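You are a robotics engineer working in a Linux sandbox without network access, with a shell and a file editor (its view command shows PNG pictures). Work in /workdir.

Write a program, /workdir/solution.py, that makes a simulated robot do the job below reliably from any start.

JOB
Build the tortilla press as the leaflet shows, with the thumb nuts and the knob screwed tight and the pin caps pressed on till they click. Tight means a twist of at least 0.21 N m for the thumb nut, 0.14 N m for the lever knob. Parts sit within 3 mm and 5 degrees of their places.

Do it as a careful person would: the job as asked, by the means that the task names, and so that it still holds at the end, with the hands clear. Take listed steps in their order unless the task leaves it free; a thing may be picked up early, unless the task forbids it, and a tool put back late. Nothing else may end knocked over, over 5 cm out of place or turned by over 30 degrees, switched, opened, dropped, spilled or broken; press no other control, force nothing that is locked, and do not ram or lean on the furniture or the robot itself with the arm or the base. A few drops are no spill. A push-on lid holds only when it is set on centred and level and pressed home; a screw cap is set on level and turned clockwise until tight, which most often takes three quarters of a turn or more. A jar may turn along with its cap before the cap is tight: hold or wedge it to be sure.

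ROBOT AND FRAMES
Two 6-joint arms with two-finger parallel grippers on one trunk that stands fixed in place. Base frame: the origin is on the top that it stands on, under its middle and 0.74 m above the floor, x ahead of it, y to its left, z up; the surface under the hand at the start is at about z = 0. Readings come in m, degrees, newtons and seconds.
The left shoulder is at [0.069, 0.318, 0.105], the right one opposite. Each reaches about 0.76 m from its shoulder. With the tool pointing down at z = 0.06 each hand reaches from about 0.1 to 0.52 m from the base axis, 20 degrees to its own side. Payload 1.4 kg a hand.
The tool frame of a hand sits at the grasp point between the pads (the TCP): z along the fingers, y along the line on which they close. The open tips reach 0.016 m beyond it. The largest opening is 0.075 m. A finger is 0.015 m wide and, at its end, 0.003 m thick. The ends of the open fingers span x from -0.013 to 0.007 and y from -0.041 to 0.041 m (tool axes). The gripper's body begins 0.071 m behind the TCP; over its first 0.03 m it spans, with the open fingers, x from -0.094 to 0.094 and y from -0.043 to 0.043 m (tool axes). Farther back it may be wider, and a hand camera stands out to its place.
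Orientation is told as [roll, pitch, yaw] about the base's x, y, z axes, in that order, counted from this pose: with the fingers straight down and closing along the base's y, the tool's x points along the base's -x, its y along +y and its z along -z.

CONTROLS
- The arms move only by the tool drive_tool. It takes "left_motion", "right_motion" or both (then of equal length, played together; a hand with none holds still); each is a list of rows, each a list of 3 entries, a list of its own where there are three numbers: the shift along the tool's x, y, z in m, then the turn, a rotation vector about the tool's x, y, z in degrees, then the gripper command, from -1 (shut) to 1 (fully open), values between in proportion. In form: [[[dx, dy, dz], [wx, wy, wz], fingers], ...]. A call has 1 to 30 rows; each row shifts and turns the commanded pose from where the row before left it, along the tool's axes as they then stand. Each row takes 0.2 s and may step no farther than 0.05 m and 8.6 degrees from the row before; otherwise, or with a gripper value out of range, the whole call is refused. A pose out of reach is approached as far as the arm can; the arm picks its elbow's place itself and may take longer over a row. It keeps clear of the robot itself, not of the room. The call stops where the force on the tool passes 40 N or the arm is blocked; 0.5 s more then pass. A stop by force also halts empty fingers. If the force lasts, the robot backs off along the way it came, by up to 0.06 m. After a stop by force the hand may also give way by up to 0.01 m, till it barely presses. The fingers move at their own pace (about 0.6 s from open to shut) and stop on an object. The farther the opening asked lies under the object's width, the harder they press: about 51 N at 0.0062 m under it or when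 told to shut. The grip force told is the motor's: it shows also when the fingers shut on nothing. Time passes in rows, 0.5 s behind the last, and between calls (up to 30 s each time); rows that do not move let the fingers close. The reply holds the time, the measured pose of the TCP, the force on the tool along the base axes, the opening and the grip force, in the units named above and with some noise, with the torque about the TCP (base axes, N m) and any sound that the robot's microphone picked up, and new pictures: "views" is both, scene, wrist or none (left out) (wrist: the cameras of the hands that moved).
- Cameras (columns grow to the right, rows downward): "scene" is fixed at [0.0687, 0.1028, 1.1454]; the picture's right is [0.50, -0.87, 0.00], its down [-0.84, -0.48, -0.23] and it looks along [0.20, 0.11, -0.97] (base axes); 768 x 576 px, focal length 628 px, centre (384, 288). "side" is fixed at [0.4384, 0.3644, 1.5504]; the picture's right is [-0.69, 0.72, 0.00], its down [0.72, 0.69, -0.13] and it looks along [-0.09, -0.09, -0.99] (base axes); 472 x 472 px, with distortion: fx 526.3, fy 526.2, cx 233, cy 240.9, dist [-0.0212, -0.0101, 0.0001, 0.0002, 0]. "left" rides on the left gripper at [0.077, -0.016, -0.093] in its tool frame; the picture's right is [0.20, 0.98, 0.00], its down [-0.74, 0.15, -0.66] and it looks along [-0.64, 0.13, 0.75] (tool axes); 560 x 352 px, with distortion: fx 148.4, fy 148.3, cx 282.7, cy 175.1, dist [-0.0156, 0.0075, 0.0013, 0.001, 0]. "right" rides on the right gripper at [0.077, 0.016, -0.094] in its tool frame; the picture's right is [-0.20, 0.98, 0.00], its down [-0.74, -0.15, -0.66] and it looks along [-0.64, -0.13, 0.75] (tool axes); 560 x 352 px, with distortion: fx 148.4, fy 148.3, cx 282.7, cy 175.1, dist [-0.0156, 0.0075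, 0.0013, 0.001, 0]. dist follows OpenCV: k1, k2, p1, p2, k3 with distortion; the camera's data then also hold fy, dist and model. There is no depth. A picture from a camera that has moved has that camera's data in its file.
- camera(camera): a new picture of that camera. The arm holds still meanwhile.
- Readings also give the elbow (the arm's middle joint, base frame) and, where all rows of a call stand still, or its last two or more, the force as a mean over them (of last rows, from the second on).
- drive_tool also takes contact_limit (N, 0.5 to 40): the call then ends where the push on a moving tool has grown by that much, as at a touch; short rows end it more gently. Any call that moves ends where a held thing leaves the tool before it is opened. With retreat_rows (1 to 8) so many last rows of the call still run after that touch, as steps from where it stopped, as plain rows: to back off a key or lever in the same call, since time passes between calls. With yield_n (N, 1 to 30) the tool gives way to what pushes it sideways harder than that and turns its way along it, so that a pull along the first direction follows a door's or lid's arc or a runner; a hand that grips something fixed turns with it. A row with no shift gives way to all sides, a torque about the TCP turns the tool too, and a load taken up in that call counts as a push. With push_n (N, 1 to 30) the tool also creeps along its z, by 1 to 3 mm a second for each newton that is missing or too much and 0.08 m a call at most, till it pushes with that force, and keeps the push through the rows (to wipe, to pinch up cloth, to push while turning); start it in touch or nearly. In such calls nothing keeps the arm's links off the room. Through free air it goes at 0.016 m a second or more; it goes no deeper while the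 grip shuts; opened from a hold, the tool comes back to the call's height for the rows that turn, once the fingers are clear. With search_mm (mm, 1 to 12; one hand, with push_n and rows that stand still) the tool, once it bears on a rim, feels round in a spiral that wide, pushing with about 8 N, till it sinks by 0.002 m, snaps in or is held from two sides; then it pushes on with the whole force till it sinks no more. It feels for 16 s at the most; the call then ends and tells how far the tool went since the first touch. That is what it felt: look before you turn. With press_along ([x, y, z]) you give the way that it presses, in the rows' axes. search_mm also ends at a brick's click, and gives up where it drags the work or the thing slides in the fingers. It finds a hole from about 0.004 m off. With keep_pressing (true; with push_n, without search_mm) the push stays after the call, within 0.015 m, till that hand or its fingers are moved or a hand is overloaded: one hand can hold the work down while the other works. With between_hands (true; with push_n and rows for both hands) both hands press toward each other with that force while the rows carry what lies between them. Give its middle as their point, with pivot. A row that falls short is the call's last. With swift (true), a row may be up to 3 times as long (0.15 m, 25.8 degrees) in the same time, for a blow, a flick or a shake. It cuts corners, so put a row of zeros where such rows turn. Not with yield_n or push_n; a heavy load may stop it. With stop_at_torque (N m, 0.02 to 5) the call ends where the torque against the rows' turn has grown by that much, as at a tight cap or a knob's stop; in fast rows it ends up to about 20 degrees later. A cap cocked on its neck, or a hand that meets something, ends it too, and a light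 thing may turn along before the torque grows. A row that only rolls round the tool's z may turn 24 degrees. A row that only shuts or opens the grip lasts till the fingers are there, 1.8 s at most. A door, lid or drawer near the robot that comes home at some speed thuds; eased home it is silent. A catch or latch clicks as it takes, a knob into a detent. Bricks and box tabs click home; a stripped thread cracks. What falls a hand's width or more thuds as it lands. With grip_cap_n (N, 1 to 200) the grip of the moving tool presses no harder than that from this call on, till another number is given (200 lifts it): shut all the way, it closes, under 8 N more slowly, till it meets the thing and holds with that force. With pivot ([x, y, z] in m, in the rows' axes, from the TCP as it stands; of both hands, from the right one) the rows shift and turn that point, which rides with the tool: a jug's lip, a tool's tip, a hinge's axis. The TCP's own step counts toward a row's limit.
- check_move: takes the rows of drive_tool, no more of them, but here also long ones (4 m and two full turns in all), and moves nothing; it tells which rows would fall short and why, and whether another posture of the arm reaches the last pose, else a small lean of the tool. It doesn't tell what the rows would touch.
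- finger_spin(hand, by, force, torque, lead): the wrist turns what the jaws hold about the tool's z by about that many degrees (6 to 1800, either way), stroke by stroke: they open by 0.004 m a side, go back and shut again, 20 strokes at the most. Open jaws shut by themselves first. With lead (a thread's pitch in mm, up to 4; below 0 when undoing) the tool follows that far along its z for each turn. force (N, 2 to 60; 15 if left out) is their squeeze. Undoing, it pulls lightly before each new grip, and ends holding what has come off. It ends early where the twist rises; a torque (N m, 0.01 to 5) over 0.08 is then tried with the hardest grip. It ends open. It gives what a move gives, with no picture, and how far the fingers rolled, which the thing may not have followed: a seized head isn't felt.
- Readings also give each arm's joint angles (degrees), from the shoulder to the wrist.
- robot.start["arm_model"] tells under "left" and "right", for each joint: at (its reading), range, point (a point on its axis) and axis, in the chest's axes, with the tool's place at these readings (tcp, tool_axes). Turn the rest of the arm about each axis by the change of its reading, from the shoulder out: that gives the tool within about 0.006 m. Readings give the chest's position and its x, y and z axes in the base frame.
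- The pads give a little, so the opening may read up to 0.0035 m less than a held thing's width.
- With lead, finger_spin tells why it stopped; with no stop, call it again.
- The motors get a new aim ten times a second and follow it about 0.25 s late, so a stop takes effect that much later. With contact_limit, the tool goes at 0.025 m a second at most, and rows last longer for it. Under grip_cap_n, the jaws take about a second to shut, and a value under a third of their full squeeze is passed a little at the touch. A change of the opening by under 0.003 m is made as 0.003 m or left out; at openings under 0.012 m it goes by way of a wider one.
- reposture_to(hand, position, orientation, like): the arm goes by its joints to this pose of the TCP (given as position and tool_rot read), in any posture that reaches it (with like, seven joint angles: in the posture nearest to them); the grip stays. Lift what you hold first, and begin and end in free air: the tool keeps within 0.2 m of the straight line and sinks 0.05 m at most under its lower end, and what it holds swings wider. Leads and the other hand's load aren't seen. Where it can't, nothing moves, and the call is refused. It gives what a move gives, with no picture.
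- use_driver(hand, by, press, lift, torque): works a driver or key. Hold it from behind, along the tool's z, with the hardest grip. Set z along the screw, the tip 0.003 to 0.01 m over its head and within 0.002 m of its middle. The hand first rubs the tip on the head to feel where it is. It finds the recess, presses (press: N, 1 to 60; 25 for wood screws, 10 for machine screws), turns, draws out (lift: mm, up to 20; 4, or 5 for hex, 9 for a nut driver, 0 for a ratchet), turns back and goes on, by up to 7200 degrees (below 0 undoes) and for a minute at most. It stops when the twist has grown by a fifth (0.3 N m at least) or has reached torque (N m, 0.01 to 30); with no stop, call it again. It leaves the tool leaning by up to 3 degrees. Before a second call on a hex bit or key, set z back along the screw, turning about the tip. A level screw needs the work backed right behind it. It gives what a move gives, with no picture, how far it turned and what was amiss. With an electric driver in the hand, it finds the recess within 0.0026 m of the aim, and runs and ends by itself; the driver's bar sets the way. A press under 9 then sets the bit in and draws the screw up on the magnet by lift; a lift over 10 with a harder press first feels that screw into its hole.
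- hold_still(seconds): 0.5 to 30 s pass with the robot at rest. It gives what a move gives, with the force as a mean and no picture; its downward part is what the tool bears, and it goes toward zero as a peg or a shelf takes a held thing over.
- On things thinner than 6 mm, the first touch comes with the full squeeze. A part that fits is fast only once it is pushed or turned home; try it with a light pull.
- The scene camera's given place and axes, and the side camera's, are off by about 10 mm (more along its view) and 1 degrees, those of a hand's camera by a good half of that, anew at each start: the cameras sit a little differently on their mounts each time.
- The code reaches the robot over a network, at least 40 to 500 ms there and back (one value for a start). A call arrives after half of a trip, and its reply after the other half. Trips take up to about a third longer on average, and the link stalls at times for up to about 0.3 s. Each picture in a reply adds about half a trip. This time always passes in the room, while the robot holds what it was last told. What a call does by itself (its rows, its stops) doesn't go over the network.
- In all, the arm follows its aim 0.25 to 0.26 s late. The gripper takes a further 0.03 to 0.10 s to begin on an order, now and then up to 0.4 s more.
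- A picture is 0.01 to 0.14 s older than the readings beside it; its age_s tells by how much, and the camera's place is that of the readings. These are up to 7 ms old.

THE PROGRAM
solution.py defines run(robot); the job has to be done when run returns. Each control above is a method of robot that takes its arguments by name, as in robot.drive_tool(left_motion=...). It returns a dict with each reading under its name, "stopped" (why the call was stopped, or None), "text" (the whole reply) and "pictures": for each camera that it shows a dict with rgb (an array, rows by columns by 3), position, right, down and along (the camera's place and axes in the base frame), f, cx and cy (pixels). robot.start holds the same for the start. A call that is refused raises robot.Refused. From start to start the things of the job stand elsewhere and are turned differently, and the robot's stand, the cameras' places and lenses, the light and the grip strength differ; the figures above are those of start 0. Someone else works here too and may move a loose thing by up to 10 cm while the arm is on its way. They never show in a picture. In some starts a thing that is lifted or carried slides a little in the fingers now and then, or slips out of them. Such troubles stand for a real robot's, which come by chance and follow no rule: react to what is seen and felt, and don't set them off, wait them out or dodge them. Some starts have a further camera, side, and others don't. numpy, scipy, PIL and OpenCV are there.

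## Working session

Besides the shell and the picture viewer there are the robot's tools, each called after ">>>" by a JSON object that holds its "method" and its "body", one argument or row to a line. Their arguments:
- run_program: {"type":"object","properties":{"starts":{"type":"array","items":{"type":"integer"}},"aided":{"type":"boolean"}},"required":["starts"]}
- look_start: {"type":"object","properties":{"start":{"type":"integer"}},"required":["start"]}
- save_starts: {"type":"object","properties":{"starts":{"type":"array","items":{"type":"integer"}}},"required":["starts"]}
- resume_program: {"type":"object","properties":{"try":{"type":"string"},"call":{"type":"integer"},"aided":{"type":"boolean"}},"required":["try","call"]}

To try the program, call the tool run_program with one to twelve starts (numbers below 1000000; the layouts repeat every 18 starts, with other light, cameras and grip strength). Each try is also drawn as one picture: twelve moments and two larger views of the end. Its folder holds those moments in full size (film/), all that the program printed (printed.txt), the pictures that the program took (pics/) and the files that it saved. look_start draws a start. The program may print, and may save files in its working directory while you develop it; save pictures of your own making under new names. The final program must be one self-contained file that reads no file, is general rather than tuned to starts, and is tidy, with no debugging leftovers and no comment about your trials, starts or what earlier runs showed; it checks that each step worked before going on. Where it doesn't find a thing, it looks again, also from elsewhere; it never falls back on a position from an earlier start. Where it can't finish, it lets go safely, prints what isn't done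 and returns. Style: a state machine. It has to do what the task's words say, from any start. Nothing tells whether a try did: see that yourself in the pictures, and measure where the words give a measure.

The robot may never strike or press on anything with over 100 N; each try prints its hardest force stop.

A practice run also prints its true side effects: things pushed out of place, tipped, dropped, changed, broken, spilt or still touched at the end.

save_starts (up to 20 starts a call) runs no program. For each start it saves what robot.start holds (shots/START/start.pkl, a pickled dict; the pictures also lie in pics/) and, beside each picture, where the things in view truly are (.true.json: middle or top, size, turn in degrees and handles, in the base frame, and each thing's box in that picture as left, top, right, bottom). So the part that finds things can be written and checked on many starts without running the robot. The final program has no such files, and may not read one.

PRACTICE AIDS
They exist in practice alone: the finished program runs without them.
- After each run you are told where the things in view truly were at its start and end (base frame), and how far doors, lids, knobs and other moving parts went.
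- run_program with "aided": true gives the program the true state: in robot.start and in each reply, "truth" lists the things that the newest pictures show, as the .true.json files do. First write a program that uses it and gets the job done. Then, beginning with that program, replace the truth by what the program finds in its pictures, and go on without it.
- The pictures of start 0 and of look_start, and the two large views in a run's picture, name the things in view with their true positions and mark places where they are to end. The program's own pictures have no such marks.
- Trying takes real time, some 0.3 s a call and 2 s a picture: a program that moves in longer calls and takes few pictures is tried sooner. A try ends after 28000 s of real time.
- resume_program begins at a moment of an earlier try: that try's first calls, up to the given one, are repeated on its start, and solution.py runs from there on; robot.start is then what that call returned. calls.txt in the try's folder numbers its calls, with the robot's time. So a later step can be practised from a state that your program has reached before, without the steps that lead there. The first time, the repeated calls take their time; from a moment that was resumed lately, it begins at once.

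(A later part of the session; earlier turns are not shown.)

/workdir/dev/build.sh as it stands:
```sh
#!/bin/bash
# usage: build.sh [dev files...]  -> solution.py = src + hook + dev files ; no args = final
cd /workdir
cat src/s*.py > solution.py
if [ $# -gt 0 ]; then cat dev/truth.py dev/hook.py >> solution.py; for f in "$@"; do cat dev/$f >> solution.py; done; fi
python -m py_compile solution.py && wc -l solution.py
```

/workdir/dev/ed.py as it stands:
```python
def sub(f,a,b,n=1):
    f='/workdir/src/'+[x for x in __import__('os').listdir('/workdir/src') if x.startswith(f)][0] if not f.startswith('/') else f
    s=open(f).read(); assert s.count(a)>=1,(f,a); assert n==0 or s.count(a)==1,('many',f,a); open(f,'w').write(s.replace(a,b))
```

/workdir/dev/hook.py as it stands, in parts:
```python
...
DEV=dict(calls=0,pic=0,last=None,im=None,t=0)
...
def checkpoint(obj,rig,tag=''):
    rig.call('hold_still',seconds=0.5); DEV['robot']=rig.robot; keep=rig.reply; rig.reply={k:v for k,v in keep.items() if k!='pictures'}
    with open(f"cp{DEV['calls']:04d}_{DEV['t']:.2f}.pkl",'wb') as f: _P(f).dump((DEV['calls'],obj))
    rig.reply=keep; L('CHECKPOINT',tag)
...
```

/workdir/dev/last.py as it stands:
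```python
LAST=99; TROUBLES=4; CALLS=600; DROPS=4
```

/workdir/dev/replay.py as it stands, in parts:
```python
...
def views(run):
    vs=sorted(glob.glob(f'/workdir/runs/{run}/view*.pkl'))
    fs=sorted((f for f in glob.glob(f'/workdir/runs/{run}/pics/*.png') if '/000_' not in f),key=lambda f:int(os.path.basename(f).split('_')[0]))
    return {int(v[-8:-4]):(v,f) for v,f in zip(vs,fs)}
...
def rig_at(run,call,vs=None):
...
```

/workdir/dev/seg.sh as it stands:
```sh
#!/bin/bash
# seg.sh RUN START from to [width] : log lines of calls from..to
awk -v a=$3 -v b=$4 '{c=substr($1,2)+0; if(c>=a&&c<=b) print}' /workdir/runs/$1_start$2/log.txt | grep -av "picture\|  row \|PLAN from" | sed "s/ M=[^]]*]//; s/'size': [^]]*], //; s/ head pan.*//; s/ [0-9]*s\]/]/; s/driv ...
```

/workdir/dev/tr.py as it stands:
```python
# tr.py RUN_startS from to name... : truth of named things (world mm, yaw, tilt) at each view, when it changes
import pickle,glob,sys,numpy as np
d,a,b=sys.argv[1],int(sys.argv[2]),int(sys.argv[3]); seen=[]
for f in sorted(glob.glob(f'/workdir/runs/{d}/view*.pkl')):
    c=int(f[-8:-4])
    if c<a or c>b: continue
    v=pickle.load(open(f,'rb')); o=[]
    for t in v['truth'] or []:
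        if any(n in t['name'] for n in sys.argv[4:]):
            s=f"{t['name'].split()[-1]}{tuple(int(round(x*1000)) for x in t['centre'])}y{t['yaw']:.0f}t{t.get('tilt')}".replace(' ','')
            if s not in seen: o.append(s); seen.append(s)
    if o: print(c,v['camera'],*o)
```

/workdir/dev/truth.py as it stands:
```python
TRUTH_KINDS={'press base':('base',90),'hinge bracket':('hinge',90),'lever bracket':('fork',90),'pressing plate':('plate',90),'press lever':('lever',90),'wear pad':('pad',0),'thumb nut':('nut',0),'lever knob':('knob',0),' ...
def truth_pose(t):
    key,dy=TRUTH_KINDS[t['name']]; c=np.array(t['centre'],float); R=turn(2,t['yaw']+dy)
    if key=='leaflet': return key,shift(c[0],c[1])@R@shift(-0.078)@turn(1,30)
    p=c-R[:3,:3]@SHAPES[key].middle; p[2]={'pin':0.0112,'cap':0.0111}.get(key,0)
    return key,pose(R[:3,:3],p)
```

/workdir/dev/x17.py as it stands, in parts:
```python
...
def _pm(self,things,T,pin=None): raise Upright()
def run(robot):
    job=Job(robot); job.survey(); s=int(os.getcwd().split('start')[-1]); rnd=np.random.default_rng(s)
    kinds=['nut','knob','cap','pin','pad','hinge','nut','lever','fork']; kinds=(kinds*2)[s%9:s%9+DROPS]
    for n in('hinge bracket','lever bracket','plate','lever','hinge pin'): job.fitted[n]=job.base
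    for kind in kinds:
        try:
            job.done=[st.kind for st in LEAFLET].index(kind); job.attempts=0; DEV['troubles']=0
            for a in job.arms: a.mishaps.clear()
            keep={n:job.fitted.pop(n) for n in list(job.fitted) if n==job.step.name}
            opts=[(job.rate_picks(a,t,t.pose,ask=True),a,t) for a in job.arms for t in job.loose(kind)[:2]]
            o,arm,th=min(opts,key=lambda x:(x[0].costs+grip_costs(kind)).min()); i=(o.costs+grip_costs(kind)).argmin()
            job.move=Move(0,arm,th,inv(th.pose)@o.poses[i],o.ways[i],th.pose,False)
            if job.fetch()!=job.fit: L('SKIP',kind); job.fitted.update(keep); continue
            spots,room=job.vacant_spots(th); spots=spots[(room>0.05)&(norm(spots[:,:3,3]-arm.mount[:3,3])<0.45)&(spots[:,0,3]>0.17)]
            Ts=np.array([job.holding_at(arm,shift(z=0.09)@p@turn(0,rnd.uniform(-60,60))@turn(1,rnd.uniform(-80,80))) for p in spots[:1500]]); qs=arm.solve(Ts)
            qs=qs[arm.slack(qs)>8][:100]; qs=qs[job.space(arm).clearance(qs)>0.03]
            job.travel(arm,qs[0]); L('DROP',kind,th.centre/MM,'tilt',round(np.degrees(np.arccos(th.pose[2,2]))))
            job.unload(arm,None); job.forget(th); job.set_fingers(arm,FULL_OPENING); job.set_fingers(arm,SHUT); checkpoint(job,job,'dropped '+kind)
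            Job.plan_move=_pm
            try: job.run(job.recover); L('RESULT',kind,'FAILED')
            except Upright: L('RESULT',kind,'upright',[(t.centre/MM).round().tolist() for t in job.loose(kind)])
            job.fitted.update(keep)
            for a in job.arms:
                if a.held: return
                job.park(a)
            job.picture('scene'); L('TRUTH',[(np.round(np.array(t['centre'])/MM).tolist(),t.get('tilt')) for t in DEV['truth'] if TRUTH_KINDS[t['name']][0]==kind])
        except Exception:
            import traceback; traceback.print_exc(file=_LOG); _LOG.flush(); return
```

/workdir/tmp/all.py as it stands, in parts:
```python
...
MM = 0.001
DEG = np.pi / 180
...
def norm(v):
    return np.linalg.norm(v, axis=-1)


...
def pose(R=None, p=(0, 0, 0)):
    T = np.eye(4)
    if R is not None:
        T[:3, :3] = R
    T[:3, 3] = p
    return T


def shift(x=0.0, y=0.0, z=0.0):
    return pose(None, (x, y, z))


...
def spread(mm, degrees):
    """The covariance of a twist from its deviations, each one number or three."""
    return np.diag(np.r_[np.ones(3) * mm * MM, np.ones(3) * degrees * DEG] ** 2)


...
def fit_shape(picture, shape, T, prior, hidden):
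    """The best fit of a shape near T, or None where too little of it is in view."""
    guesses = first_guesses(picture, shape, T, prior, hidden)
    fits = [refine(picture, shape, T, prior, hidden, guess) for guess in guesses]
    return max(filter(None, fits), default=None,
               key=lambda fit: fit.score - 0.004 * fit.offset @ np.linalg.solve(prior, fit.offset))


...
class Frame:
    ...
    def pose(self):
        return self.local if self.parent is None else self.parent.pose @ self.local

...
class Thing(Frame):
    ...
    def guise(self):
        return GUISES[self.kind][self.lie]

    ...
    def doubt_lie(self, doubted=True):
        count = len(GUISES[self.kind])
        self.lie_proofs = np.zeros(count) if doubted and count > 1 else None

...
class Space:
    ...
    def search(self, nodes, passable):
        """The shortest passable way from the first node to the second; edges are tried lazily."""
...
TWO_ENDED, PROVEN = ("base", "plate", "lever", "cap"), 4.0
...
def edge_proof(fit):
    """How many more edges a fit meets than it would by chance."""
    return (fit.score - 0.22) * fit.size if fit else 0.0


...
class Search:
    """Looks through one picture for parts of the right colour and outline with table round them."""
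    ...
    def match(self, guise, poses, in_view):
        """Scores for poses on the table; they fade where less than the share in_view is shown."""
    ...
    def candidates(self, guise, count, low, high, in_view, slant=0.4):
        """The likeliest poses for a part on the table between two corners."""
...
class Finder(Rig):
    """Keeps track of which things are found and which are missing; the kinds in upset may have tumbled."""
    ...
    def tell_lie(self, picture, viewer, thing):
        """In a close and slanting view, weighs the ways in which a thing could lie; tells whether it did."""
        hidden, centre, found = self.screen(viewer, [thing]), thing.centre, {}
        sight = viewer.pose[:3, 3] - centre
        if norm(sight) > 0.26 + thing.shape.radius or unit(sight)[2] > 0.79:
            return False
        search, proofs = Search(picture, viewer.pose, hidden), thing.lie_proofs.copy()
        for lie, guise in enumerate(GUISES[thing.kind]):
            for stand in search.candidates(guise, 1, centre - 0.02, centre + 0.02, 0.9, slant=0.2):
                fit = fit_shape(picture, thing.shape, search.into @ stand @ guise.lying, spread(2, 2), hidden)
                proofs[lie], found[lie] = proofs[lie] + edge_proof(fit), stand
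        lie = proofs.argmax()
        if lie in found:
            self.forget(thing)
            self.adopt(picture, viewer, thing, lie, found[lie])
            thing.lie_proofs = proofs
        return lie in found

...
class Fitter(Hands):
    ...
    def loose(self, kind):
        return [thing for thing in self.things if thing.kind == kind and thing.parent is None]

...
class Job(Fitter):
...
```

View /workdir/tmp/a.png

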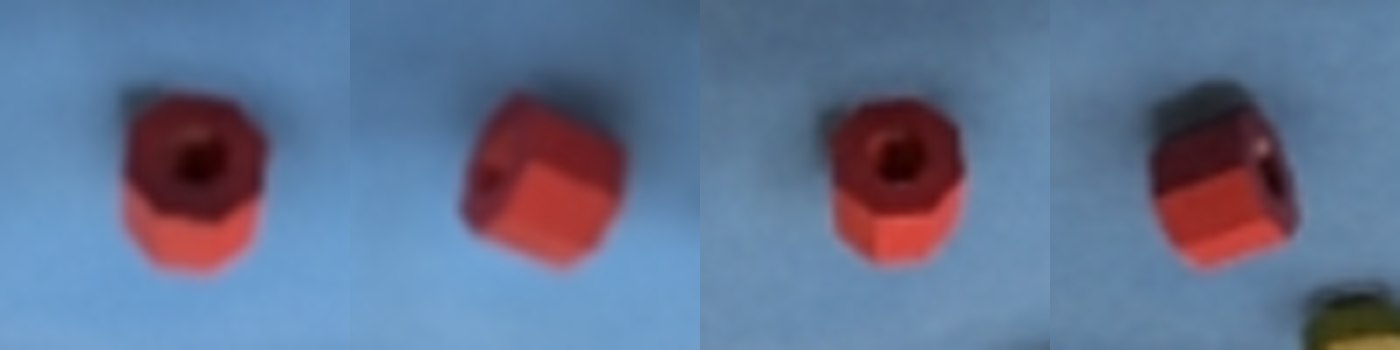

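```bash
cd /workdir/dev; export OMP_NUM_THREADS=1; python - <<'E'
from ed import *
sub('s09', """            for stand in search.candidates(guise, 1, centre - 0.02, centre + 0.02, 0.9, slant=0.2):
                fit = fit_shape(picture, thing.shape, search.into @ stand @ guise.lying, spread(2, 2), hidden)
""", """            spin = np.r_[0, 0, 0, guise.lying[2, :3]] * 0.45 * (guise.yaws.step % 360) * DEG
            for stand in search.candidates(guise, 1, centre - 0.02, centre + 0.02, 0.9, slant=0.2):
                T = search.into @ stand @ guise.lying
                fit = fit_shape(picture, thing.shape, T, spread(2, 2) + np.outer(spin, spin), hidden)
""")
E
cd ..; bash dev/build.sh last.py x16.py x17.py; cd dev; cat > t_lie.py <<'E'
from replay import *
import re
for run in sys.argv[1:]:
    vs=views(run)
    for l in open(f'/workdir/runs/{run}/log.txt'):
        m=re.match(r'\[(\d+) \d+s\] LIE (True|False) (\w+) (\d) .* el (\d+) d (\d+)',l)
        if m and int(m.group(6))<330 and int(m.group(5))<50:
            c,kind=int(m.group(1)),m.group(3); job,v,p=rig_at(run,c,vs); a=job.arms[v['camera']=='right']
            t=min((t for t in job.things if t.kind==kind),key=lambda t:norm(t.centre-a.hand.pose[:3,3])); t.doubt_lie()
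            r=Finder.tell_lie(job,p,a.camera,t); print(run[-2:],c,kind,r,t.lie,t.lie_proofs.round(1),'was',l.split('[')[2].split(']')[0])
E
python t_lie.py 046_start{36,42,44,50} 2>&1 | grep -v FORGET
```

```text
3194 solution.py
36 127 nut True 0 [23.8 14.5 -0.7 -0.9] was 24.04 13.25 -1.43 -7.12
36 154 knob True 1 [10.3 37.3  3.1  9.9] was  9.85 37.26  1.68  8.81
36 193 knob True 0 [32.8 -4.8  8.2  9.2] was 32.75 -4.43  1.55 -2.29
36 217 cap True 0 [29.9 11.1] was 2.86 5.83
36 219 cap True 0 [21.  -3.3] was 6.03 2.96
36 222 cap True 0 [31.8 13.6] was  6.07 10.92
36 224 cap True 0 [24.9  2.6] was  5.65 15.19
42 59 nut True 1 [ 0.  22.3  0.   0. ] was 12.62 -5.32 -3.16  0.  
42 84 lever True 1 [ 83.4 194.5 189. ] was  82.37 194.62 189.  
42 86 lever True 1 [ 70.5 132.8 129.7] was 151.95 328.37 319.  
42 126 lever True 0 [130.4  81.7  85.8] was 127.99  72.08  95.84
42 151 fork True 1 [  0.  111.7] was   0.   111.36
42 190 fork True 1 [ 0.  50.4] was  0.   48.03
42 197 fork True 0 [ 98.5 -11.9] was  -8.69 -29.29
42 219 nut True 1 [13.6 26.1  0.   0. ] was 14.54 25.41 -6.86  0.  
42 224 nut True 3 [-3.2 -6.7  4.3  5.4] was -2.62 -4.37  3.44  4.2 
42 226 nut True 1 [-1.6  4.5  3.1 -1.9] was -4.26  0.13  9.72  4.28
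44 95 fork False 0 [0. 0.] was 0. 0.
44 97 fork False 0 [0. 0.] was 0. 0.
44 140 fork True 0 [134.2   8.7] was 132.36  -5.32
44 164 nut True 1 [23.8 26.9 -1.7 -2.2] was 24.28 25.68 -4.8   0.24
44 166 nut False 0 [0. 0. 0. 0.] was 24.28 25.68 -4.8   0.24
44 169 nut True 1 [19.7 22.5 -0.7 -3.5] was 44.5  48.42 -6.06 -2.75
44 171 nut True 1 [21.9 23.7 -1.8 -1.6] was 65.65 73.81 -8.27 -7.7 
44 195 knob True 1 [ 7.4 39.5 -9.2 -3.3] was  9.35 40.   -9.88 -8.41
44 234 knob True 0 [28.7 -4.9  8.8 -4.5] was 29.81 -4.67  8.93  3.7 
50 68 hinge True 0 [57.2  0. ] was 55.18  1.96
50 92 nut True 0 [20.5 13.9 -3.1 -0.2] was 19.14 14.39  4.71 -0.82
50 94 nut True 0 [24.6 15.4 -3.2  4.2] was 43.23 29.63 -0.15 -3.71
50 120 lever True 1 [34.9 83.6 80.4] was 34.92 83.28 79.88
50 122 lever True 1 [17.8 64.6 58.5] was  52.45 149.26 138.37
50 164 lever True 0 [110.3  46.6  49.2] was 110.16  49.42  47.25
50 238 fork False 0 [0. 0.] was 0. 0.
50 240 fork False 0 [0. 0.] was 0. 0.
50 243 fork True 1 [ 0.  88.1] was  0.   89.35
50 270 fork False 0 [0. 0.] was 0. 0.
50 272 fork True 0 [ 98.7 -34. ] was  91.25 -21.72
```

```bash
cd /workdir/dev; export OMP_NUM_THREADS=1; python - <<'E'
from ed import *
sub('s09', """        search, proofs = Search(picture, viewer.pose, hidden), thing.lie_proofs.copy()
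""", """        search, gains = Search(picture, viewer.pose, hidden), np.zeros_like(thing.lie_proofs)
""")
sub('s09', """                proofs[lie], found[lie] = proofs[lie] + edge_proof(fit), stand
        lie = proofs.argmax()
""", """                gains[lie], found[lie] = edge_proof(fit), stand
        proofs = thing.lie_proofs + np.maximum(gains - gains.max(), -1.5 * PROVEN)
        lie = proofs.argmax()
""")
s=open('x17.py').read()
s=s.replace("kinds=['nut','knob','cap','pin','pad','hinge','nut','lever','fork']; kinds=(kinds*2)[s%9:s%9+DROPS]","kinds=['pin','nut','cap','pad']; kinds=(kinds*2)[s%4:s%4+DROPS]; Job.review=Job.choose")
s=s.replace("Job.plan_move=_pm\n","Job.plan_move=_pm; others=job.loose(kind); job.loose=lambda k:[t for t in Job.loose(job,k) if t not in others]\n")
s=s.replace("            job.fitted.update(keep)\n            for a","            job.fitted.update(keep); del job.loose\n            for a")
s=s.replace("[(t.centre/MM).round().tolist() for t in job.loose(kind)]","[((t.centre/MM).round().tolist(),t.lie) for t in job.loose(kind)]")
s=s.replace("checkpoint(job,job,'dropped '+kind)","checkpoint(job,job,'dropped '+kind)")
s=s.replace("job.loose=lambda k:[t for t in Job.loose(job,k) if t not in others]","DEV['others']=others").replace("; del job.loose","; DEV['others']=[]")
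s=s.replace("def run(robot):","Fitter.loose=lambda self,kind:[t for t in self.things if t.kind==kind and t.parent is None and t not in DEV.get('others',[])]\ndef run(robot):")
s=s.replace("Job.plan_move=_pm; others=job.loose(kind)","Job.plan_move=_pm; DEV['others']=[]; others=job.loose(kind)")
s=s.replace("shift(z=0.09)","shift(z=rnd.uniform(0.04,0.09))").replace("rnd.uniform(-60,60)","rnd.uniform(-30,30)").replace("rnd.uniform(-80,80)","rnd.uniform(-30,30)").replace(">0.03]",">0.02]")
open('x17.py','w').write(s)
E
cd ..; bash dev/build.sh last.py x16.py x17.py
```

```text
3196 solution.py
```

>>> {"method": "run_program", "body": {
  "starts": [37,39,41,43,44,46,48,50],
  "aided": true
}}

```text
start 37: the program ran to its end; ended at 767 s after 331 calls; force stops 0; side effects: none; picture: runs/047_start37/film.png
truly, at the start (base frame, m): press base middle [0.366, -0.252, 0.021], turned -81.0 degrees; hinge bracket middle [0.184, -0.089, 0.025], turned 177.0 degrees; lever bracket middle [0.128, -0.477, 0.046], turned 133.0 degrees; pressing plate middle [0.47, 0.142, 0.031], turned -73.0 degrees; pivot pin middle [0.321, -0.054, 0.011], turned 45.0 degrees; wear pad middle [0.147, -0.26, 0.009], turned -79.0 degrees; press lever middle [0.519, -0.637, 0.017], turned 15.0 degrees; pivot pin middle [0.38, -0.042, 0.011], turned 45.0 degrees; thumb nut middle [0.469, -0.031, 0.008], turned 79.0 degrees; thumb nut middle [0.192, 0.006, 0.008], turned -84.0 degrees; thumb nut middle [0.425, -0.512, 0.008], turned 156.0 degrees; thumb nut middle [0.161, -0.379, 0.008], turned -85.0 degrees; pin cap middle [0.257, -0.4, 0.011], turned -3.0 degrees; pin cap middle [0.473, -0.414, 0.011], turned -25.0 degrees; lever knob middle [0.237, -0.461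, 0.017], turned 1.0 degrees; pin rest middle [0.352, -0.059, 0.007], turned -79.0 degrees
truly, at the end (base frame, m): press base middle [0.366, -0.252, 0.021], turned -81.0 degrees; hinge bracket middle [0.184, -0.089, 0.025], turned 177.0 degrees; lever bracket middle [0.128, -0.477, 0.046], turned 133.0 degrees; pressing plate middle [0.47, 0.142, 0.031], turned -73.0 degrees; pivot pin middle [0.304, 0.328, 0.011], turned 116.0 degrees; wear pad middle [0.217, 0.187, 0.009], turned -82.0 degrees; press lever middle [0.519, -0.637, 0.017], turned 15.0 degrees; pivot pin middle [0.38, -0.042, 0.011], turned 44.0 degrees; thumb nut middle [0.469, -0.031, 0.008], turned 79.0 degrees; thumb nut middle [0.229, -0.016, 0.008], turned 91.0 degrees; thumb nut middle [0.425, -0.512, 0.008], turned 156.0 degrees; thumb nut middle [0.161, -0.379, 0.008], turned -85.0 degrees; pin cap middle [0.473, -0.414, 0.011], turned -25.0 degrees; lever knob middle [0.237, -0.461, 0.017], turned 1.0 degrees
hinge cap: no cap is to be found
hinge cap: no cap is to be found
hinge cap: no cap is to be found
Not done: hinge cap, wear pad, lever, lever pin, lever cap, knob

start 39: the program ran to its end; ended at 495 s after 185 calls; force stops 0; side effects: none; picture: runs/047_start39/film.png
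truly, at the start (base frame, m): press base middle [0.35, 0.158, 0.021], turned -87.0 degrees; hinge bracket middle [0.17, 0.425, 0.025], turned 33.0 degrees; lever bracket middle [0.243, -0.15, 0.046], turned -101.0 degrees; pressing plate middle [0.521, 0.602, 0.031], turned -35.0 degrees; pivot pin middle [0.363, 0.34, 0.011], turned 62.0 degrees; wear pad middle [0.156, -0.053, 0.009], turned 156.0 degrees; press lever middle [0.36, -0.177, 0.017], turned -13.0 degrees; pivot pin middle [0.416, 0.368, 0.011], turned 62.0 degrees; thumb nut middle [0.273, -0.029, 0.008], turned 98.0 degrees; thumb nut middle [0.491, 0.373, 0.008], turned 116.0 degrees; thumb nut middle [0.088, 0.062, 0.008], turned 104.0 degrees; thumb nut middle [0.548, -0.271, 0.008], turned 74.0 degrees; pin cap middle [0.295, 0.025, 0.011], turned -55.0 degrees; pin cap middle [0.473, 0.028, 0.011], turned -48.0 degrees; lever knob middle [0.457, -0.079, 0.017], turned 68.0 degrees; pin rest middle [0.395, 0.344, 0.007], turned -62.0 degrees
truly, at the end (base frame, m): press base middle [0.35, 0.158, 0.021], turned -87.0 degrees; hinge bracket middle [0.17, 0.425, 0.025], turned 33.0 degrees; lever bracket middle [0.243, -0.15, 0.046], turned -101.0 degrees; pressing plate middle [0.521, 0.602, 0.031], turned -35.0 degrees; pivot pin middle [0.216, 0.567, 0.008], turned -28.0 degrees; wear pad middle [0.206, -0.406, 0.009], turned -25.0 degrees; press lever middle [0.36, -0.177, 0.017], turned -13.0 degrees; pivot pin middle [0.416, 0.368, 0.011], turned 61.0 degrees; thumb nut middle [0.222, -0.012, 0.008], turned -72.0 degrees; thumb nut middle [0.491, 0.373, 0.008], turned 116.0 degrees; thumb nut middle [0.088, 0.062, 0.008], turned 104.0 degrees; thumb nut middle [0.548, -0.271, 0.008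], turned 74.0 degrees; pin cap middle [0.3, -0.461, 0.011], turned -76.0 degrees; pin cap middle [0.473, 0.028, 0.011], turned -48.0 degrees; lever knob middle [0.457, -0.079, 0.017], turned 68.0 degrees; pin rest middle [0.395, 0.344, 0.007], turned -62.0 degrees

start 41: the program ran to its end; ended at 312 s after 104 calls; force stops 0; side effects: press hinge nut is still touched; picture: runs/047_start41/film.png
truly, at the start (base frame, m): press base middle [0.319, -0.004, 0.021], turned -92.0 degrees; hinge bracket middle [0.027, 0.152, 0.025], turned 31.0 degrees; lever bracket middle [0.371, -0.286, 0.046], turned -88.0 degrees; pressing plate middle [0.443, 0.422, 0.031], turned 87.0 degrees; pivot pin middle [0.296, 0.175, 0.011], turned 31.0 degrees; wear pad middle [0.168, -0.345, 0.009], turned -27.0 degrees; press lever middle [0.446, -0.503, 0.017], turned -11.0 degrees; pivot pin middle [0.356, 0.172, 0.011], turned 31.0 degrees; thumb nut middle [0.047, -0.069, 0.008], turned 111.0 degrees; thumb nut middle [0.429, 0.137, 0.008], turned -179.0 degrees; thumb nut middle [0.11, -0.077, 0.008], turned -8.0 degrees; thumb nut middle [0.251, -0.257, 0.008], turned 158.0 degrees; pin cap middle [0.404, -0.176, 0.011], turned -21.0 degrees; pin cap middle [0.355, -0.179, 0.011], turned 4.0 degrees; lever knob middle [0.181, -0.271, 0.017], turned 166.0 degrees; pin rest middle [0.326, 0.162, 0.007], turned -93.0 degrees
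truly, at the end (base frame, m): press base middle [0.319, -0.004, 0.021], turned -92.0 degrees; hinge bracket middle [0.027, 0.152, 0.025], turned 31.0 degrees; lever bracket middle [0.371, -0.286, 0.046], turned -88.0 degrees; pressing plate middle [0.443, 0.422, 0.031], turned 87.0 degrees; pivot pin middle [0.296, 0.175, 0.011], turned 31.0 degrees; wear pad middle [0.168, -0.345, 0.009], turned -27.0 degrees; press lever middle [0.446, -0.503, 0.017], turned -11.0 degrees; pivot pin middle [0.356, 0.172, 0.011], turned 31.0 degrees; thumb nut middle [0.047, -0.069, 0.008], turned 111.0 degrees; thumb nut middle [0.354, -0.061, 0.241], turned 24.0 degrees; thumb nut middle [0.11, -0.077, 0.008], turned -8.0 degrees; thumb nut middle [0.251, -0.257, 0.008], turned 158.0 degrees; pin cap middle [0.404, -0.176, 0.011], turned -21.0 degrees; pin cap middle [0.355, -0.179, 0.011], turned 4.0 degrees; lever knob middle [0.181, -0.271, 0.017], turned 166.0 degrees; tortilla press leaflet middle [0.592, 0.016, 0.133], turned -88.0 degrees
thumb nut 1: the right hand does not see the nut
thumb nut 1: the right hand does not see the nut
thumb nut 1: the right hand does not see the nut

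start 43: the program ran to its end; ended at 425 s after 159 calls; force stops 0; side effects: none; picture: runs/047_start43/film.png
truly, at the start (base frame, m): press base middle [0.355, 0.138, 0.021], turned -87.0 degrees; hinge bracket middle [0.159, 0.4, 0.025], turned -175.0 degrees; lever bracket middle [0.161, -0.057, 0.046], turned -51.0 degrees; pressing plate middle [0.496, 0.499, 0.031], turned -90.0 degrees; pivot pin middle [0.39, 0.317, 0.011], turned 40.0 degrees; wear pad middle [0.474, -0.048, 0.009], turned -91.0 degrees; press lever middle [0.461, -0.3, 0.017], turned -142.0 degrees; pivot pin middle [0.449, 0.323, 0.011], turned 40.0 degrees; thumb nut middle [0.241, 0.54, 0.008], turned 117.0 degrees; thumb nut middle [0.497, 0.36, 0.008], turned 94.0 degrees; thumb nut middle [0.299, 0.391, 0.008], turned 106.0 degrees; thumb nut middle [0.402, -0.076, 0.008], turned -11.0 degrees; pin cap middle [0.349, -0.029, 0.011], turned -38.0 degrees; pin cap middle [0.392, -0.011, 0.011], turned -31.0 degrees; lever knob middle [0.333, -0.136, 0.017], turned -63.0 degrees; pin rest middle [0.421, 0.309, 0.007], turned -84.0 degrees
truly, at the end (base frame, m): press base middle [0.355, 0.138, 0.021], turned -87.0 degrees; hinge bracket middle [0.159, 0.4, 0.025], turned -175.0 degrees; lever bracket middle [0.161, -0.057, 0.046], turned -51.0 degrees; pressing plate middle [0.496, 0.499, 0.031], turned -90.0 degrees; pivot pin middle [0.164, 0.261, 0.011], turned -122.0 degrees; wear pad middle [0.265, -0.221, 0.009], turned 125.0 degrees; press lever middle [0.461, -0.3, 0.017], turned -142.0 degrees; pivot pin middle [0.449, 0.323, 0.011], turned 39.0 degrees; thumb nut middle [0.241, 0.54, 0.008], turned 117.0 degrees; thumb nut middle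 [0.497, 0.36, 0.008], turned 94.0 degrees; thumb nut middle [0.299, 0.391, 0.008], turned 106.0 degrees; thumb nut middle [0.407, -0.086, 0.008], turned -108.0 degrees; pin cap middle [0.337, -0.253, 0.011], turned -11.0 degrees; pin cap middle [0.392, -0.011, 0.011], turned -31.0 degrees; lever knob middle [0.333, -0.136, 0.017], turned -63.0 degrees

start 44: the program ran to its end; ended at 549 s after 216 calls; force stops 0; side effects: none; picture: runs/047_start44/film.png
truly, at the start (base frame, m): press base middle [0.349, 0.255, 0.021], turned -90.0 degrees; hinge bracket middle [0.259, 0.54, 0.025], turned -141.0 degrees; lever bracket middle [0.086, 0.119, 0.046], turned -77.0 degrees; pressing plate middle [0.533, 0.668, 0.031], turned -109.0 degrees; pivot pin middle [0.361, 0.42, 0.011], turned 37.0 degrees; wear pad middle [0.433, -0.176, 0.009], turned -176.0 degrees; press lever middle [0.608, -0.11, 0.017], turned 32.0 degrees; pivot pin middle [0.421, 0.423, 0.011], turned 37.0 degrees; thumb nut middle [0.258, 0.426, 0.008], turned -168.0 degrees; thumb nut middle [0.499, 0.421, 0.008], turned 150.0 degrees; thumb nut middle [0.455, 0.041, 0.008], turned -146.0 degrees; thumb nut middle [0.287, 0.019, 0.008], turned -173.0 degrees; pin cap middle [0.352, 0.086, 0.011], turned -43.0 degrees; pin cap middle [0.462, 0.087, 0.011], turned -10.0 degrees; lever knob middle [0.395, 0.039, 0.017], turned -85.0 degrees; pin rest middle [0.391, 0.41, 0.007], turned -87.0 degrees
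truly, at the end (base frame, m):

start 46: the program ran to its end; ended at 592 s after 217 calls; force stops 0; side effects: none; picture: runs/047_start46/film.png
truly, at the start (base frame, m): press base middle [0.366, -0.062, 0.021], turned -87.0 degrees; hinge bracket middle [0.166, 0.148, 0.025], turned -10.0 degrees; lever bracket middle [0.301, -0.291, 0.046], turned 161.0 degrees; pressing plate middle [0.452, 0.365, 0.031], turned -91.0 degrees; pivot pin middle [0.34, 0.143, 0.011], turned 25.0 degrees; wear pad middle [0.478, -0.22, 0.009], turned 44.0 degrees; press lever middle [0.513, -0.47, 0.017], turned -95.0 degrees; pivot pin middle [0.4, 0.134, 0.011], turned 25.0 degrees; thumb nut middle [0.135, 0.069, 0.008], turned 135.0 degrees; thumb nut middle [0.459, 0.176, 0.008], turned 128.0 degrees; thumb nut middle [0.144, 0.009, 0.008], turned -35.0 degrees; thumb nut middle [0.376, -0.397, 0.008], turned -141.0 degrees; pin cap middle [0.266, -0.218, 0.011], turned -37.0 degrees; pin cap middle [0.329, -0.197, 0.011], turned -14.0 degrees; lever knob middle [0.633, -0.35, 0.017], turned -97.0 degrees; pin rest middle [0.369, 0.127, 0.007], turned -98.0 degrees
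truly, at the end (base frame, m): press base middle [0.366, -0.062, 0.021], turned -87.0 degrees; hinge bracket middle [0.166, 0.148, 0.025], turned -10.0 degrees; lever bracket middle [0.301, -0.291, 0.046], turned 161.0 degrees; pressing plate middle [0.452, 0.365, 0.031], turned -91.0 degrees; pivot pin middle [0.144, 0.391, 0.008], turned -113.0 degrees; wear pad middle [0.173, -0.513, 0.009], turned -60.0 degrees; press lever middle [0.513, -0.47, 0.017], turned -95.0 degrees; pivot pin middle [0.4, 0.134, 0.011], turned 19.0 degrees; thumb nut middle [0.135, 0.069, 0.008], turned 135.0 degrees; thumb nut middle [0.459, 0.176, 0.008], turned 128.0 degrees; thumb nut middle [0.144, 0.009, 0.008], turned -35.0 degrees; thumb nut middle [0.319, -0.559, 0.008], turned 174.0 degrees; pin cap middle [0.289, 0.074, 0.011], turned 6.0 degrees; pin cap middle [0.329, -0.197, 0.011], turned -14.0 degrees; lever knob middle [0.633, -0.35, 0.017], turned -97.0 degrees

start 48: the program ran to its end; ended at 410 s after 167 calls; force stops 0; side effects: none; picture: runs/047_start48/film.png
truly, at the start (base frame, m): press base middle [0.342, -0.045, 0.021], turned -93.0 degrees; hinge bracket middle [0.226, 0.353, 0.025], turned 53.0 degrees; lever bracket middle [0.438, -0.538, 0.046], turned -158.0 degrees; pressing plate middle [0.482, 0.38, 0.031], turned -18.0 degrees; pivot pin middle [0.37, 0.155, 0.011], turned 16.0 degrees; wear pad middle [0.326, -0.314, 0.009], turned -24.0 degrees; press lever middle [0.275, -0.386, 0.017], turned 94.0 degrees; pivot pin middle [0.427, 0.137, 0.011], turned 16.0 degrees; thumb nut middle [0.089, 0.065, 0.008], turned -152.0 degrees; thumb nut middle [0.17, 0.203, 0.008], turned 25.0 degrees; thumb nut middle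 [0.258, -0.203, 0.008], turned 146.0 degrees; thumb nut middle [0.481, -0.291, 0.008], turned -74.0 degrees; pin cap middle [0.341, -0.249, 0.011], turned -43.0 degrees; pin cap middle [0.337, -0.208, 0.011], turned -15.0 degrees; lever knob middle [0.136, -0.216, 0.017], turned -91.0 degrees; pin rest middle [0.395, 0.135, 0.007], turned -108.0 degrees
truly, at the end (base frame, m): press base middle [0.342, -0.045, 0.021], turned -93.0 degrees; hinge bracket middle [0.226, 0.353, 0.025], turned 53.0 degrees; lever bracket middle [0.438, -0.538, 0.046], turned -158.0 degrees; pressing plate middle [0.482, 0.38, 0.031], turned -18.0 degrees; pivot pin middle [0.37, 0.155, 0.011], turned 16.0 degrees; wear pad middle [0.249, -0.23, 0.009], turned -102.0 degrees; press lever middle [0.275, -0.386, 0.017], turned 94.0 degrees; pivot pin middle [0.172, 0.565, 0.008], turned -53.0 degrees; thumb nut middle [0.089, 0.065, 0.008], turned -152.0 degrees; thumb nut middle [0.17, 0.203, 0.008], turned 25.0 degrees; thumb nut middle [0.232, -0.559, 0.008], turned 33.0 degrees; thumb nut middle [0.481, -0.291, 0.008], turned -74.0 degrees; pin cap middle [0.252, -0.574, 0.011], turned -127.0 degrees; pin cap middle [0.337, -0.208, 0.011], turned -15.0 degrees; lever knob middle [0.136, -0.216, 0.017], turned -91.0 degrees
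hinge pin: no pin is to be found
hinge pin: no pin is to be found

start 50: the program ran to its end; ended at 517 s after 198 calls; force stops 0; side effects: none; picture: runs/047_start50/film.png
truly, at the start (base frame, m): press base middle [0.369, 0.242, 0.021], turned -90.0 degrees; hinge bracket middle [0.145, 0.527, 0.025], turned -135.0 degrees; lever bracket middle [0.332, -0.095, 0.046], turned -147.0 degrees; pressing plate middle [0.389, 0.592, 0.031], turned -74.0 degrees; pivot pin middle [0.31, 0.404, 0.011], turned 41.0 degrees; wear pad middle [0.294, 0.063, 0.009], turned 93.0 degrees; press lever middle [0.55, -0.182, 0.017], turned 163.0 degrees; pivot pin middle [0.37, 0.411, 0.011], turned 41.0 degrees; thumb nut middle [0.074, 0.169, 0.008], turned -68.0 degrees; thumb nut middle [0.423, 0.407, 0.008], turned 44.0 degrees; thumb nut middle [0.171, 0.367, 0.008], turned 93.0 degrees; thumb nut middle [0.178, 0.182, 0.008], turned 18.0 degrees; pin cap middle [0.415, 0.063, 0.011], turned -36.0 degrees; pin cap middle [0.424, 0.107, 0.011], turned 2.0 degrees; lever knob middle [0.183, 0.101, 0.017], turned -73.0 degrees; pin rest middle [0.341, 0.397, 0.007], turned -83.0 degrees
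truly, at the end (base frame, m): press base middle [0.369, 0.242, 0.021], turned -90.0 degrees; hinge bracket middle [0.145, 0.527, 0.025], turned -135.0 degrees; lever bracket middle [0.332, -0.095, 0.046], turned -147.0 degrees; pressing plate middle [0.389, 0.592, 0.031], turned -74.0 degrees; pivot pin middle [0.252, 0.055, 0.011], turned -118.0 degrees; wear pad middle [0.229, 0.005, 0.009], turned 97.0 degrees; press lever middle [0.55, -0.182, 0.017], turned 163.0 degrees; pivot pin middle [0.37, 0.411, 0.011], turned 39.0 degrees; thumb nut middle [0.074, 0.169, 0.008], turned -68.0 degrees; thumb nut middle [0.331, 0.019, 0.008], turned -11.0 degrees; thumb nut middle [0.171, 0.367, 0.008], turned 93.0 degrees; thumb nut middle [0.178, 0.182, 0.008], turned 18.0 degrees; pin cap middle [0.415, 0.063, 0.011], turned -36.0 degrees; pin cap middle [0.147, -0.215, 0.011], turned -61.0 degrees; lever knob middle [0.183, 0.101, 0.017], turned -73.0 degrees; pin rest middle [0.341, 0.397, 0.007], turned -83.0 degrees
hinge pin: no pin is to be found
hinge pin: no pin is to be found
hinge pin: no pin is to be found
Not done: hinge pin, hinge cap, wear pad, lever, lever pin, lever cap, knob
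```

```bash
cd /workdir; for s in 37 39 41 43 44 46 48 50; do echo "== $s"; grep -E "DROP|RESULT|TRUTH|TROUBLE|SKIP|STATE (hand_over|set_down)|Error|ABORT" runs/047_start$s/log.txt | cut -c1-150; done
```

```text
== 37
[51 132s] DROP nut [250.05  35.07  81.43] tilt 11
[78 212s] STATE hand_over thumb nut 1
[92 255s] STATE set_down thumb nut 1
[110 308s] RESULT nut upright [([234.0, -19.0, 8.0], np.int64(0))]
[112 313s] TRUTH [([469.0, -31.0, 8.0], 0), ([229.0, -16.0, 8.0], 0), ([425.0, -512.0, 8.0], 0), ([161.0, -379.0, 8.0], 0)]
[124 344s] DROP cap [ 259.44 -590.27   62.34] tilt 3
[137 371s] TROUBLE no cap is to be found
[176 467s] TROUBLE no cap is to be found
[217 568s] TROUBLE no cap is to be found
[218 572s] RESULT cap FAILED
[219 572s] TRUTH [([120.0, -515.0, 11.0], 90), ([473.0, -414.0, 11.0], 90)]
[277 618s] DROP pad [202.93 172.14  57.88] tilt 18
[296 674s] RESULT pad upright [([222.0, 184.0, 9.0], np.int64(0))]
[298 681s] TRUTH [([217.0, 187.0, 9.0], 0)]
[310 714s] DROP pin [285.76 324.28  69.3 ] tilt 3
[329 759s] RESULT pin upright [([309.0, 326.0, 11.0], np.int64(0))]
[331 766s] TRUTH [([304.0, 328.0, 11.0], 90), ([380.0, -42.0, 11.0], 90)]
== 39
[51 142s] DROP pad [ 197.69 -407.89   80.03] tilt 18
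[63 167s] RESULT pad upright [([206.0, -408.0, 9.0], np.int64(0))]
[64 167s] TRUTH [([206.0, -406.0, 9.0], 0)]
[74 196s] DROP pin [242.01 554.31  66.19] tilt 3
[90 235s] RESULT pin upright [([218.0, 561.0, 11.0], np.int64(0))]
[91 235s] TRUTH [([216.0, 567.0, 8.0], 98), ([416.0, 368.0, 11.0], 90)]
[101 262s] DROP nut [252.55 317.82  64.19] tilt 28
[127 335s] STATE hand_over thumb nut 1
[143 384s] STATE set_down thumb nut 1
[160 433s] RESULT nut upright [([223.0, -13.0, 8.0], np.int64(0))]
[162 439s] TRUTH [([222.0, -12.0, 8.0], 0), ([491.0, 373.0, 8.0], 0), ([88.0, 62.0, 8.0], 0), ([548.0, -271.0, 8.0], 0)]
[172 466s] DROP cap [ 324.75 -463.89   54.87] tilt 33
[184 494s] RESULT cap upright [([300.0, -463.0, 11.0], np.int64(0))]
[185 494s] TRUTH [([300.0, -461.0, 11.0], 90), ([473.0, 28.0, 11.0], 90)]
== 41
[48 152s] DROP nut [230.16 468.74  72.86] tilt 12
[74 212s] STATE hand_over thumb nut 1
[79 232s] TROUBLE the right hand does not see the nut
[83 242s] STATE hand_over thumb nut 1
[87 257s] TROUBLE the right hand does not see the nut
[91 266s] STATE hand_over thumb nut 1
[95 284s] TROUBLE the right hand does not see the nut
[99 293s] STATE hand_over thumb nut 1
[103 310s] TROUBLE the right hand does not see the nut
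[103 310s] ABORT
[104 311s] RESULT nut FAILED
== 43
[47 119s] DROP pad [ 259.74 -215.51   62.19] tilt 14
[63 159s] RESULT pad upright [([259.0, -218.0, 9.0], np.int64(0))]
[65 166s] TRUTH [([265.0, -221.0, 9.0], 0)]
[77 197s] DROP pin [204.97 299.7   53.07] tilt 30
[101 270s] RESULT pin upright [([157.0, 267.0, 11.0], np.int64(0))]
[103 278s] TRUTH [([164.0, 261.0, 11.0], 90), ([449.0, 323.0, 11.0], 90)]
[114 306s] DROP nut [401.63 -83.78  48.26] tilt 28
[129 344s] RESULT nut upright [([400.0, -83.0, 8.0], np.int64(0))]
[131 351s] TRUTH [([241.0, 540.0, 8.0], 0), ([497.0, 360.0, 8.0], 0), ([299.0, 391.0, 8.0], 0), ([407.0, -86.0, 8.0], 0)]
[141 375s] DROP cap [ 335.7  -311.     73.24] tilt 38
[157 417s] RESULT cap upright [([330.0, -250.0, 11.0], np.int64(0))]
[159 424s] TRUTH [([337.0, -253.0, 11.0], 90), ([392.0, -11.0, 11.0], 90)]
== 44
[73 179s] DROP pin [232.34 -84.41  64.35] tilt 16
[87 218s] RESULT pin upright [([199.0, -159.0, 9.0], np.int64(1))]
[89 224s] TRUTH [([198.0, -158.0, 8.0], 98), ([421.0, 423.0, 11.0], 90)]
[99 250s] DROP nut [257.59 -57.4   68.49] tilt 28
[115 292s] RESULT nut upright [([227.0, -91.0, 8.0], np.int64(0))]
[118 300s] TRUTH [([258.0, 426.0, 8.0], 0), ([499.0, 421.0, 8.0], 0), ([455.0, 41.0, 8.0], 0), ([226.0, -90.0, 8.0], 0)]
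[130 335s] DROP cap [210.1  674.81  94.93] tilt 27
[144 367s] RESULT cap upright [([204.0, 679.0, 11.0], np.int64(0))]
[145 367s] TRUTH [([352.0, 86.0, 11.0], 90), ([209.0, 678.0, 11.0], 90)]
[156 391s] DROP pad [ 385.81 -105.93   70.4 ] tilt 22
[183 460s] STATE hand_over wear pad
[197 498s] STATE set_down wear pad
[214 542s] RESULT pad upright [([470.0, -56.0, 9.0], np.int64(0))]
[216 548s] TRUTH []
== 46
[64 179s] DROP cap [ 295.86 -387.3    89.56] tilt 30
[93 257s] STATE hand_over hinge cap
[107 299s] STATE set_down hinge cap
[124 348s] RESULT cap upright [([292.0, 78.0, 11.0], np.int64(0))]
[126 356s] TRUTH [([289.0, 74.0, 11.0], 90), ([329.0, -197.0, 11.0], 90)]
[139 392s] DROP pad [ 187.68 -502.44   94.88] tilt 36
[163 464s] RESULT pad upright [([176.0, -511.0, 9.0], np.int64(0))]
[164 464s] TRUTH [([173.0, -513.0, 9.0], 0)]
[177 503s] DROP pin [170.29 443.58  54.36] tilt 23
[191 536s] RESULT pin upright [([145.0, 396.0, 8.0], 1)]
[192 536s] TRUTH [([144.0, 391.0, 8.0], 98), ([400.0, 134.0, 11.0], 90)]
[202 560s] DROP nut [ 261.08 -411.16   92.08] tilt 5
[216 591s] RESULT nut upright [([323.0, -556.0, 8.0], np.int64(0))]
[217 591s] TRUTH [([135.0, 69.0, 8.0], 0), ([459.0, 176.0, 8.0], 0), ([144.0, 9.0, 8.0], 0), ([319.0, -559.0, 8.0], 0)]
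== 48
[54 145s] DROP pin [177.88 556.05  70.53] tilt 6
[70 187s] TROUBLE no pin is to be found
[76 202s] TROUBLE no pin is to be found
[85 226s] RESULT pin upright [([169.0, 568.0, 8.0], np.int64(1))]
[86 226s] TRUTH [([370.0, 155.0, 11.0], 90), ([172.0, 565.0, 8.0], 98)]
[98 258s] DROP nut [ 176.66 -543.     52.83] tilt 22
[112 287s] RESULT nut upright [([223.0, -557.0, 8.0], np.int64(0))]
[113 287s] TRUTH [([89.0, 65.0, 8.0], 0), ([170.0, 203.0, 8.0], 0), ([232.0, -559.0, 8.0], 0), ([481.0, -291.0, 8.0], 0)]
[123 312s] DROP cap [ 171.36 -618.84   61.13] tilt 34
[137 338s] RESULT cap upright [([243.0, -572.0, 11.0], np.int64(0))]
[138 338s] TRUTH [([252.0, -574.0, 11.0], 90), ([337.0, -208.0, 11.0], 90)]
[149 363s] DROP pad [ 232.33 -237.9    47.93] tilt 8
[164 402s] RESULT pad upright [([242.0, -229.0, 9.0], np.int64(0))]
[167 410s] TRUTH [([249.0, -230.0, 9.0], 0)]
== 50
[54 134s] DROP cap [175.79 -81.59  93.54] tilt 20
[66 161s] RESULT cap upright [([141.0, -210.0, 11.0], np.int64(0))]
[69 170s] TRUTH [([415.0, 63.0, 11.0], 90), ([147.0, -215.0, 11.0], 90)]
[80 196s] DROP pad [228.65  15.49  87.88] tilt 6
[94 236s] RESULT pad upright [([227.0, 12.0, 9.0], np.int64(0))]
[96 240s] TRUTH [([234.0, 5.0, 9.0], 0)]
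[107 267s] DROP pin [311.79  46.62  74.85] tilt 24
[121 306s] TROUBLE no pin is to be found
[125 321s] TROUBLE no pin is to be found
[129 338s] TROUBLE no pin is to be found
[130 345s] RESULT pin FAILED
[131 345s] TRUTH [([252.0, 55.0, 11.0], 90), ([370.0, 411.0, 11.0], 90)]
[143 374s] DROP nut [178.7  453.23  71.83] tilt 25
[164 422s] STATE hand_over thumb nut 1
[179 466s] STATE set_down thumb nut 1
[196 512s] RESULT nut upright [([324.0, 26.0, 8.0], np.int64(0))]
[198 516s] TRUTH [([74.0, 169.0, 8.0], 0), ([331.0, 19.0, 8.0], 0), ([171.0, 367.0, 8.0], 0), ([178.0, 182.0, 8.0], 0)]
```

```bash
cd /workdir; export OMP_NUM_THREADS=1; bash dev/seg.sh 047 50 107 131 170 | grep -E "STATE|SCAN|FORGET|LIE|see pin"; bash dev/seg.sh 047 48 54 86 170 | grep -E "STATE|SCAN|FORGET|LIE|see pin" | head -40;  bash dev/seg.sh 047 41 74 88 200 | grep -E "see nut|picture"; python dev/tr.py 047_start37 124 220 cap
```

```text
[107] FORGET pin [311.79 46.62 74.85]
[110] STATE recover hinge pin
[113] STATE choose hinge pin
[114] see pin OK 0.45/52 d [0. 0. -0. -0. 0. -0.] sd [0.22 0.18 0.45 0.08 0.1 0.27] 0.04s
[114] SCAN found [(pin, [244.0, 61.0])] missing [] 2.8s
[116] FORGET pin [244.39 60.82 8.36]
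[116] LIE True pin 0 [0. -6. -6.] el 31 d 205 0.2s
[116] SCAN found [] missing [] 0.8s
[118] LIE False pin 0 [0. -6. -6.] el 30 d 205 0.1s
[118] see pin OK 0.43/76 d [-0.2 -0.1 0. 0. -0. 0.3] sd [0.46 0.73 0.27 0.09 0.1 0.7 ] 0.04s
[118] SCAN found [] missing [] 0.7s
[121] see pin NO 0.09/7 d [0. -0. 0. 0. -0. -0.] sd [0.72 0.36 0.45 0.08 0.12 0.28] 0.03s
[121] FORGET pin [244.64 62.58 11.2 ]
[121] LIE True pin 0 [-5.43 -6. -11.23] el 33 d 208 0.2s
[121] SCAN found [] missing [pin] 1.3s
[121] STATE recover hinge pin
[122] STATE choose hinge pin
[123] see pin OK 0.44/52 d [0. 0. -0. -0. 0. -0.] sd [0.21 0.18 0.42 0.08 0.1 0.26] 0.04s
[123] SCAN found [(pin, [244.0, 61.0])] missing [] 2.9s
[125] FORGET pin [244.39 60.74 8.36]
[125] LIE True pin 1 [-6. 0. -4.09] el 27 d 227 0.2s
[125] SCAN found [] missing [pin] 1.0s
[125] STATE recover hinge pin
[126] STATE choose hinge pin
[127] see pin OK 0.45/52 d [0. 0. -0. -0. 0. -0.] sd [0.21 0.18 0.41 0.08 0.1 0.26] 0.04s
[127] SCAN found [(pin, [244.0, 61.0])] missing [] 2.8s
[129] FORGET pin [244.3 60.71 8.36]
[129] LIE True pin 1 [-0.27 0. -6. ] el 28 d 219 0.2s
[129] SCAN found [] missing [pin] 1.1s
[129] STATE give_up hinge pin
[131] STATE fetch thumb nut 1
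[54] FORGET pin [177.88 556.05 70.53]
[57] STATE recover hinge pin
[60] STATE choose hinge pin
[61] see pin OK 0.41/47 d [0. 0. -0. -0. -0. -0.] sd [0.37 0.32 0.53 0.08 0.09 0.42] 0.05s
[61] SCAN found [] missing [pin] 2.4s
[64] SCAN found [] missing [pin] 0.4s
[67] see pin OK 0.41/47 d [0. 0. -0. -0. -0. -0.] sd [0.35 0.3 0.49 0.08 0.09 0.4 ] 0.05s
[67] SCAN found [] missing [pin] 2.4s
[68] see pin OK 0.43/37 d [0. 0. -0. -0. 0. -0.] sd [0.25 0.41 0.7 0.09 0.12 0.4 ] 0.03s
[68] SCAN found [(pin, [169.0, 568.0])] missing [] 2.3s
[70] FORGET pin [169.06 568.36 8.36]
[70] LIE True pin 1 [-6. 0. -6.] el 30 d 213 0.3s
[70] SCAN found [] missing [pin] 1.0s
[70] STATE recover hinge pin
[71] STATE choose hinge pin
[72] see pin OK 0.41/47 d [0. 0. -0. -0. -0. -0.] sd [0.33 0.29 0.46 0.08 0.09 0.38] 0.04s
[72] SCAN found [] missing [pin] 2.3s
[73] see pin OK 0.41/46 d [0. 0. -0. 0. -0. -0.] sd [0.32 0.28 0.45 0.08 0.08 0.37] 0.04s
[73] SCAN found [] missing [pin] 2.6s
[74] see pin OK 0.45/37 d [0. 0. -0. -0. 0. -0.] sd [0.23 0.37 0.62 0.09 0.11 0.37] 0.03s
[74] SCAN found [(pin, [169.0, 568.0])] missing [] 2.5s
[76] FORGET pin [168.94 568.42 8.36]
[76] LIE True pin 2 [-0.34 -3.03 0. ] el 27 d 179 0.3s
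[76] SCAN found [] missing [pin] 1.0s
[76] STATE recover hinge pin
[77] STATE choose hinge pin
[78] see pin OK 0.42/46 d [-0. 0. -0. 0. -0. -0.] sd [0.3 0.27 0.43 0.07 0.08 0.36] 0.04s
[78] SCAN found [] missing [pin] 2.5s
[79] see pin OK 0.43/46 d [0. 0. -0. 0. -0. -0.] sd [0.29 0.26 0.41 0.07 0.08 0.35] 0.04s
[79] SCAN found [] missing [pin] 2.4s
[80] see pin OK 0.45/36 d [0. -0. -0. -0. 0. -0.] sd [0.21 0.34 0.57 0.08 0.1 0.34] 0.03s
[80] SCAN found [(pin, [169.0, 568.0])] missing [] 2.4s
[82] FORGET pin [168.96 568.4 8.36]
[82] LIE True pin 2 [-0.09 -3.54 0. ] el 27 d 178 0.3s
[82] SCAN found [] missing [] 1.0s
[84] FORGET pin [168.31 568.62 11.21]
[84] LIE True pin 1 [-6. 0. -6.] el 33 d 204 0.2s
[84] SCAN found [] missing [] 0.4s
[86] STATE fetch thumb nut 1
[74] see nut MOVED 0.18/105 0.26/123 0.31/124 d [-4.4 4.3 -7.6 0.2 -0.1 0. ] sd [0.61 0.79 0.93 1.45 1.36 0.16] 0.17s
[77] see nut OK 0.30/127 0.30/127 0.30/127 d [-0.1 0.1 -0.1 0.2 -0.1 0. ] sd [0.45 0.57 0.68 1.31 1.23 0.16] 0.20s
[79] see nut NO 0.14/67 0.20/62 0.17/54 d [0.3 -1.2 -0.2 0.2 0.1 -0. ] sd [1.14 1.39 1.31 1.33 1.25 0.32] 0.15s
[82] see nut OK 0.30/127 0.30/127 0.30/127 d [-0. 0. -0. 0.2 -0.1 0. ] sd [0.39 0.48 0.57 1.21 1.13 0.16] 0.19s
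[83] see nut OK 0.67/19 d [-0. -0. -0. 0. -0. -0.] sd [0.36 0.32 0.8 0.08 0.12 0.09] 0.04s
[85] see nut OK 0.28/127 0.27/129 0.27/129 d [-0. 0. -0. 0.1 -0.1 -0. ] sd [0.35 0.42 0.51 1.14 1.06 0.16] 0.21s
[87] see nut NO 0.08/67 0.19/70 0.20/68 d [0.2 0.1 0.2 -0. 0. 0. ] sd [1.14 1.35 1.18 1.16 1.09 0.33] 0.17s
131 scene cap(120,-515,11)y-119t90 cap(473,-414,11)y-25t90
```

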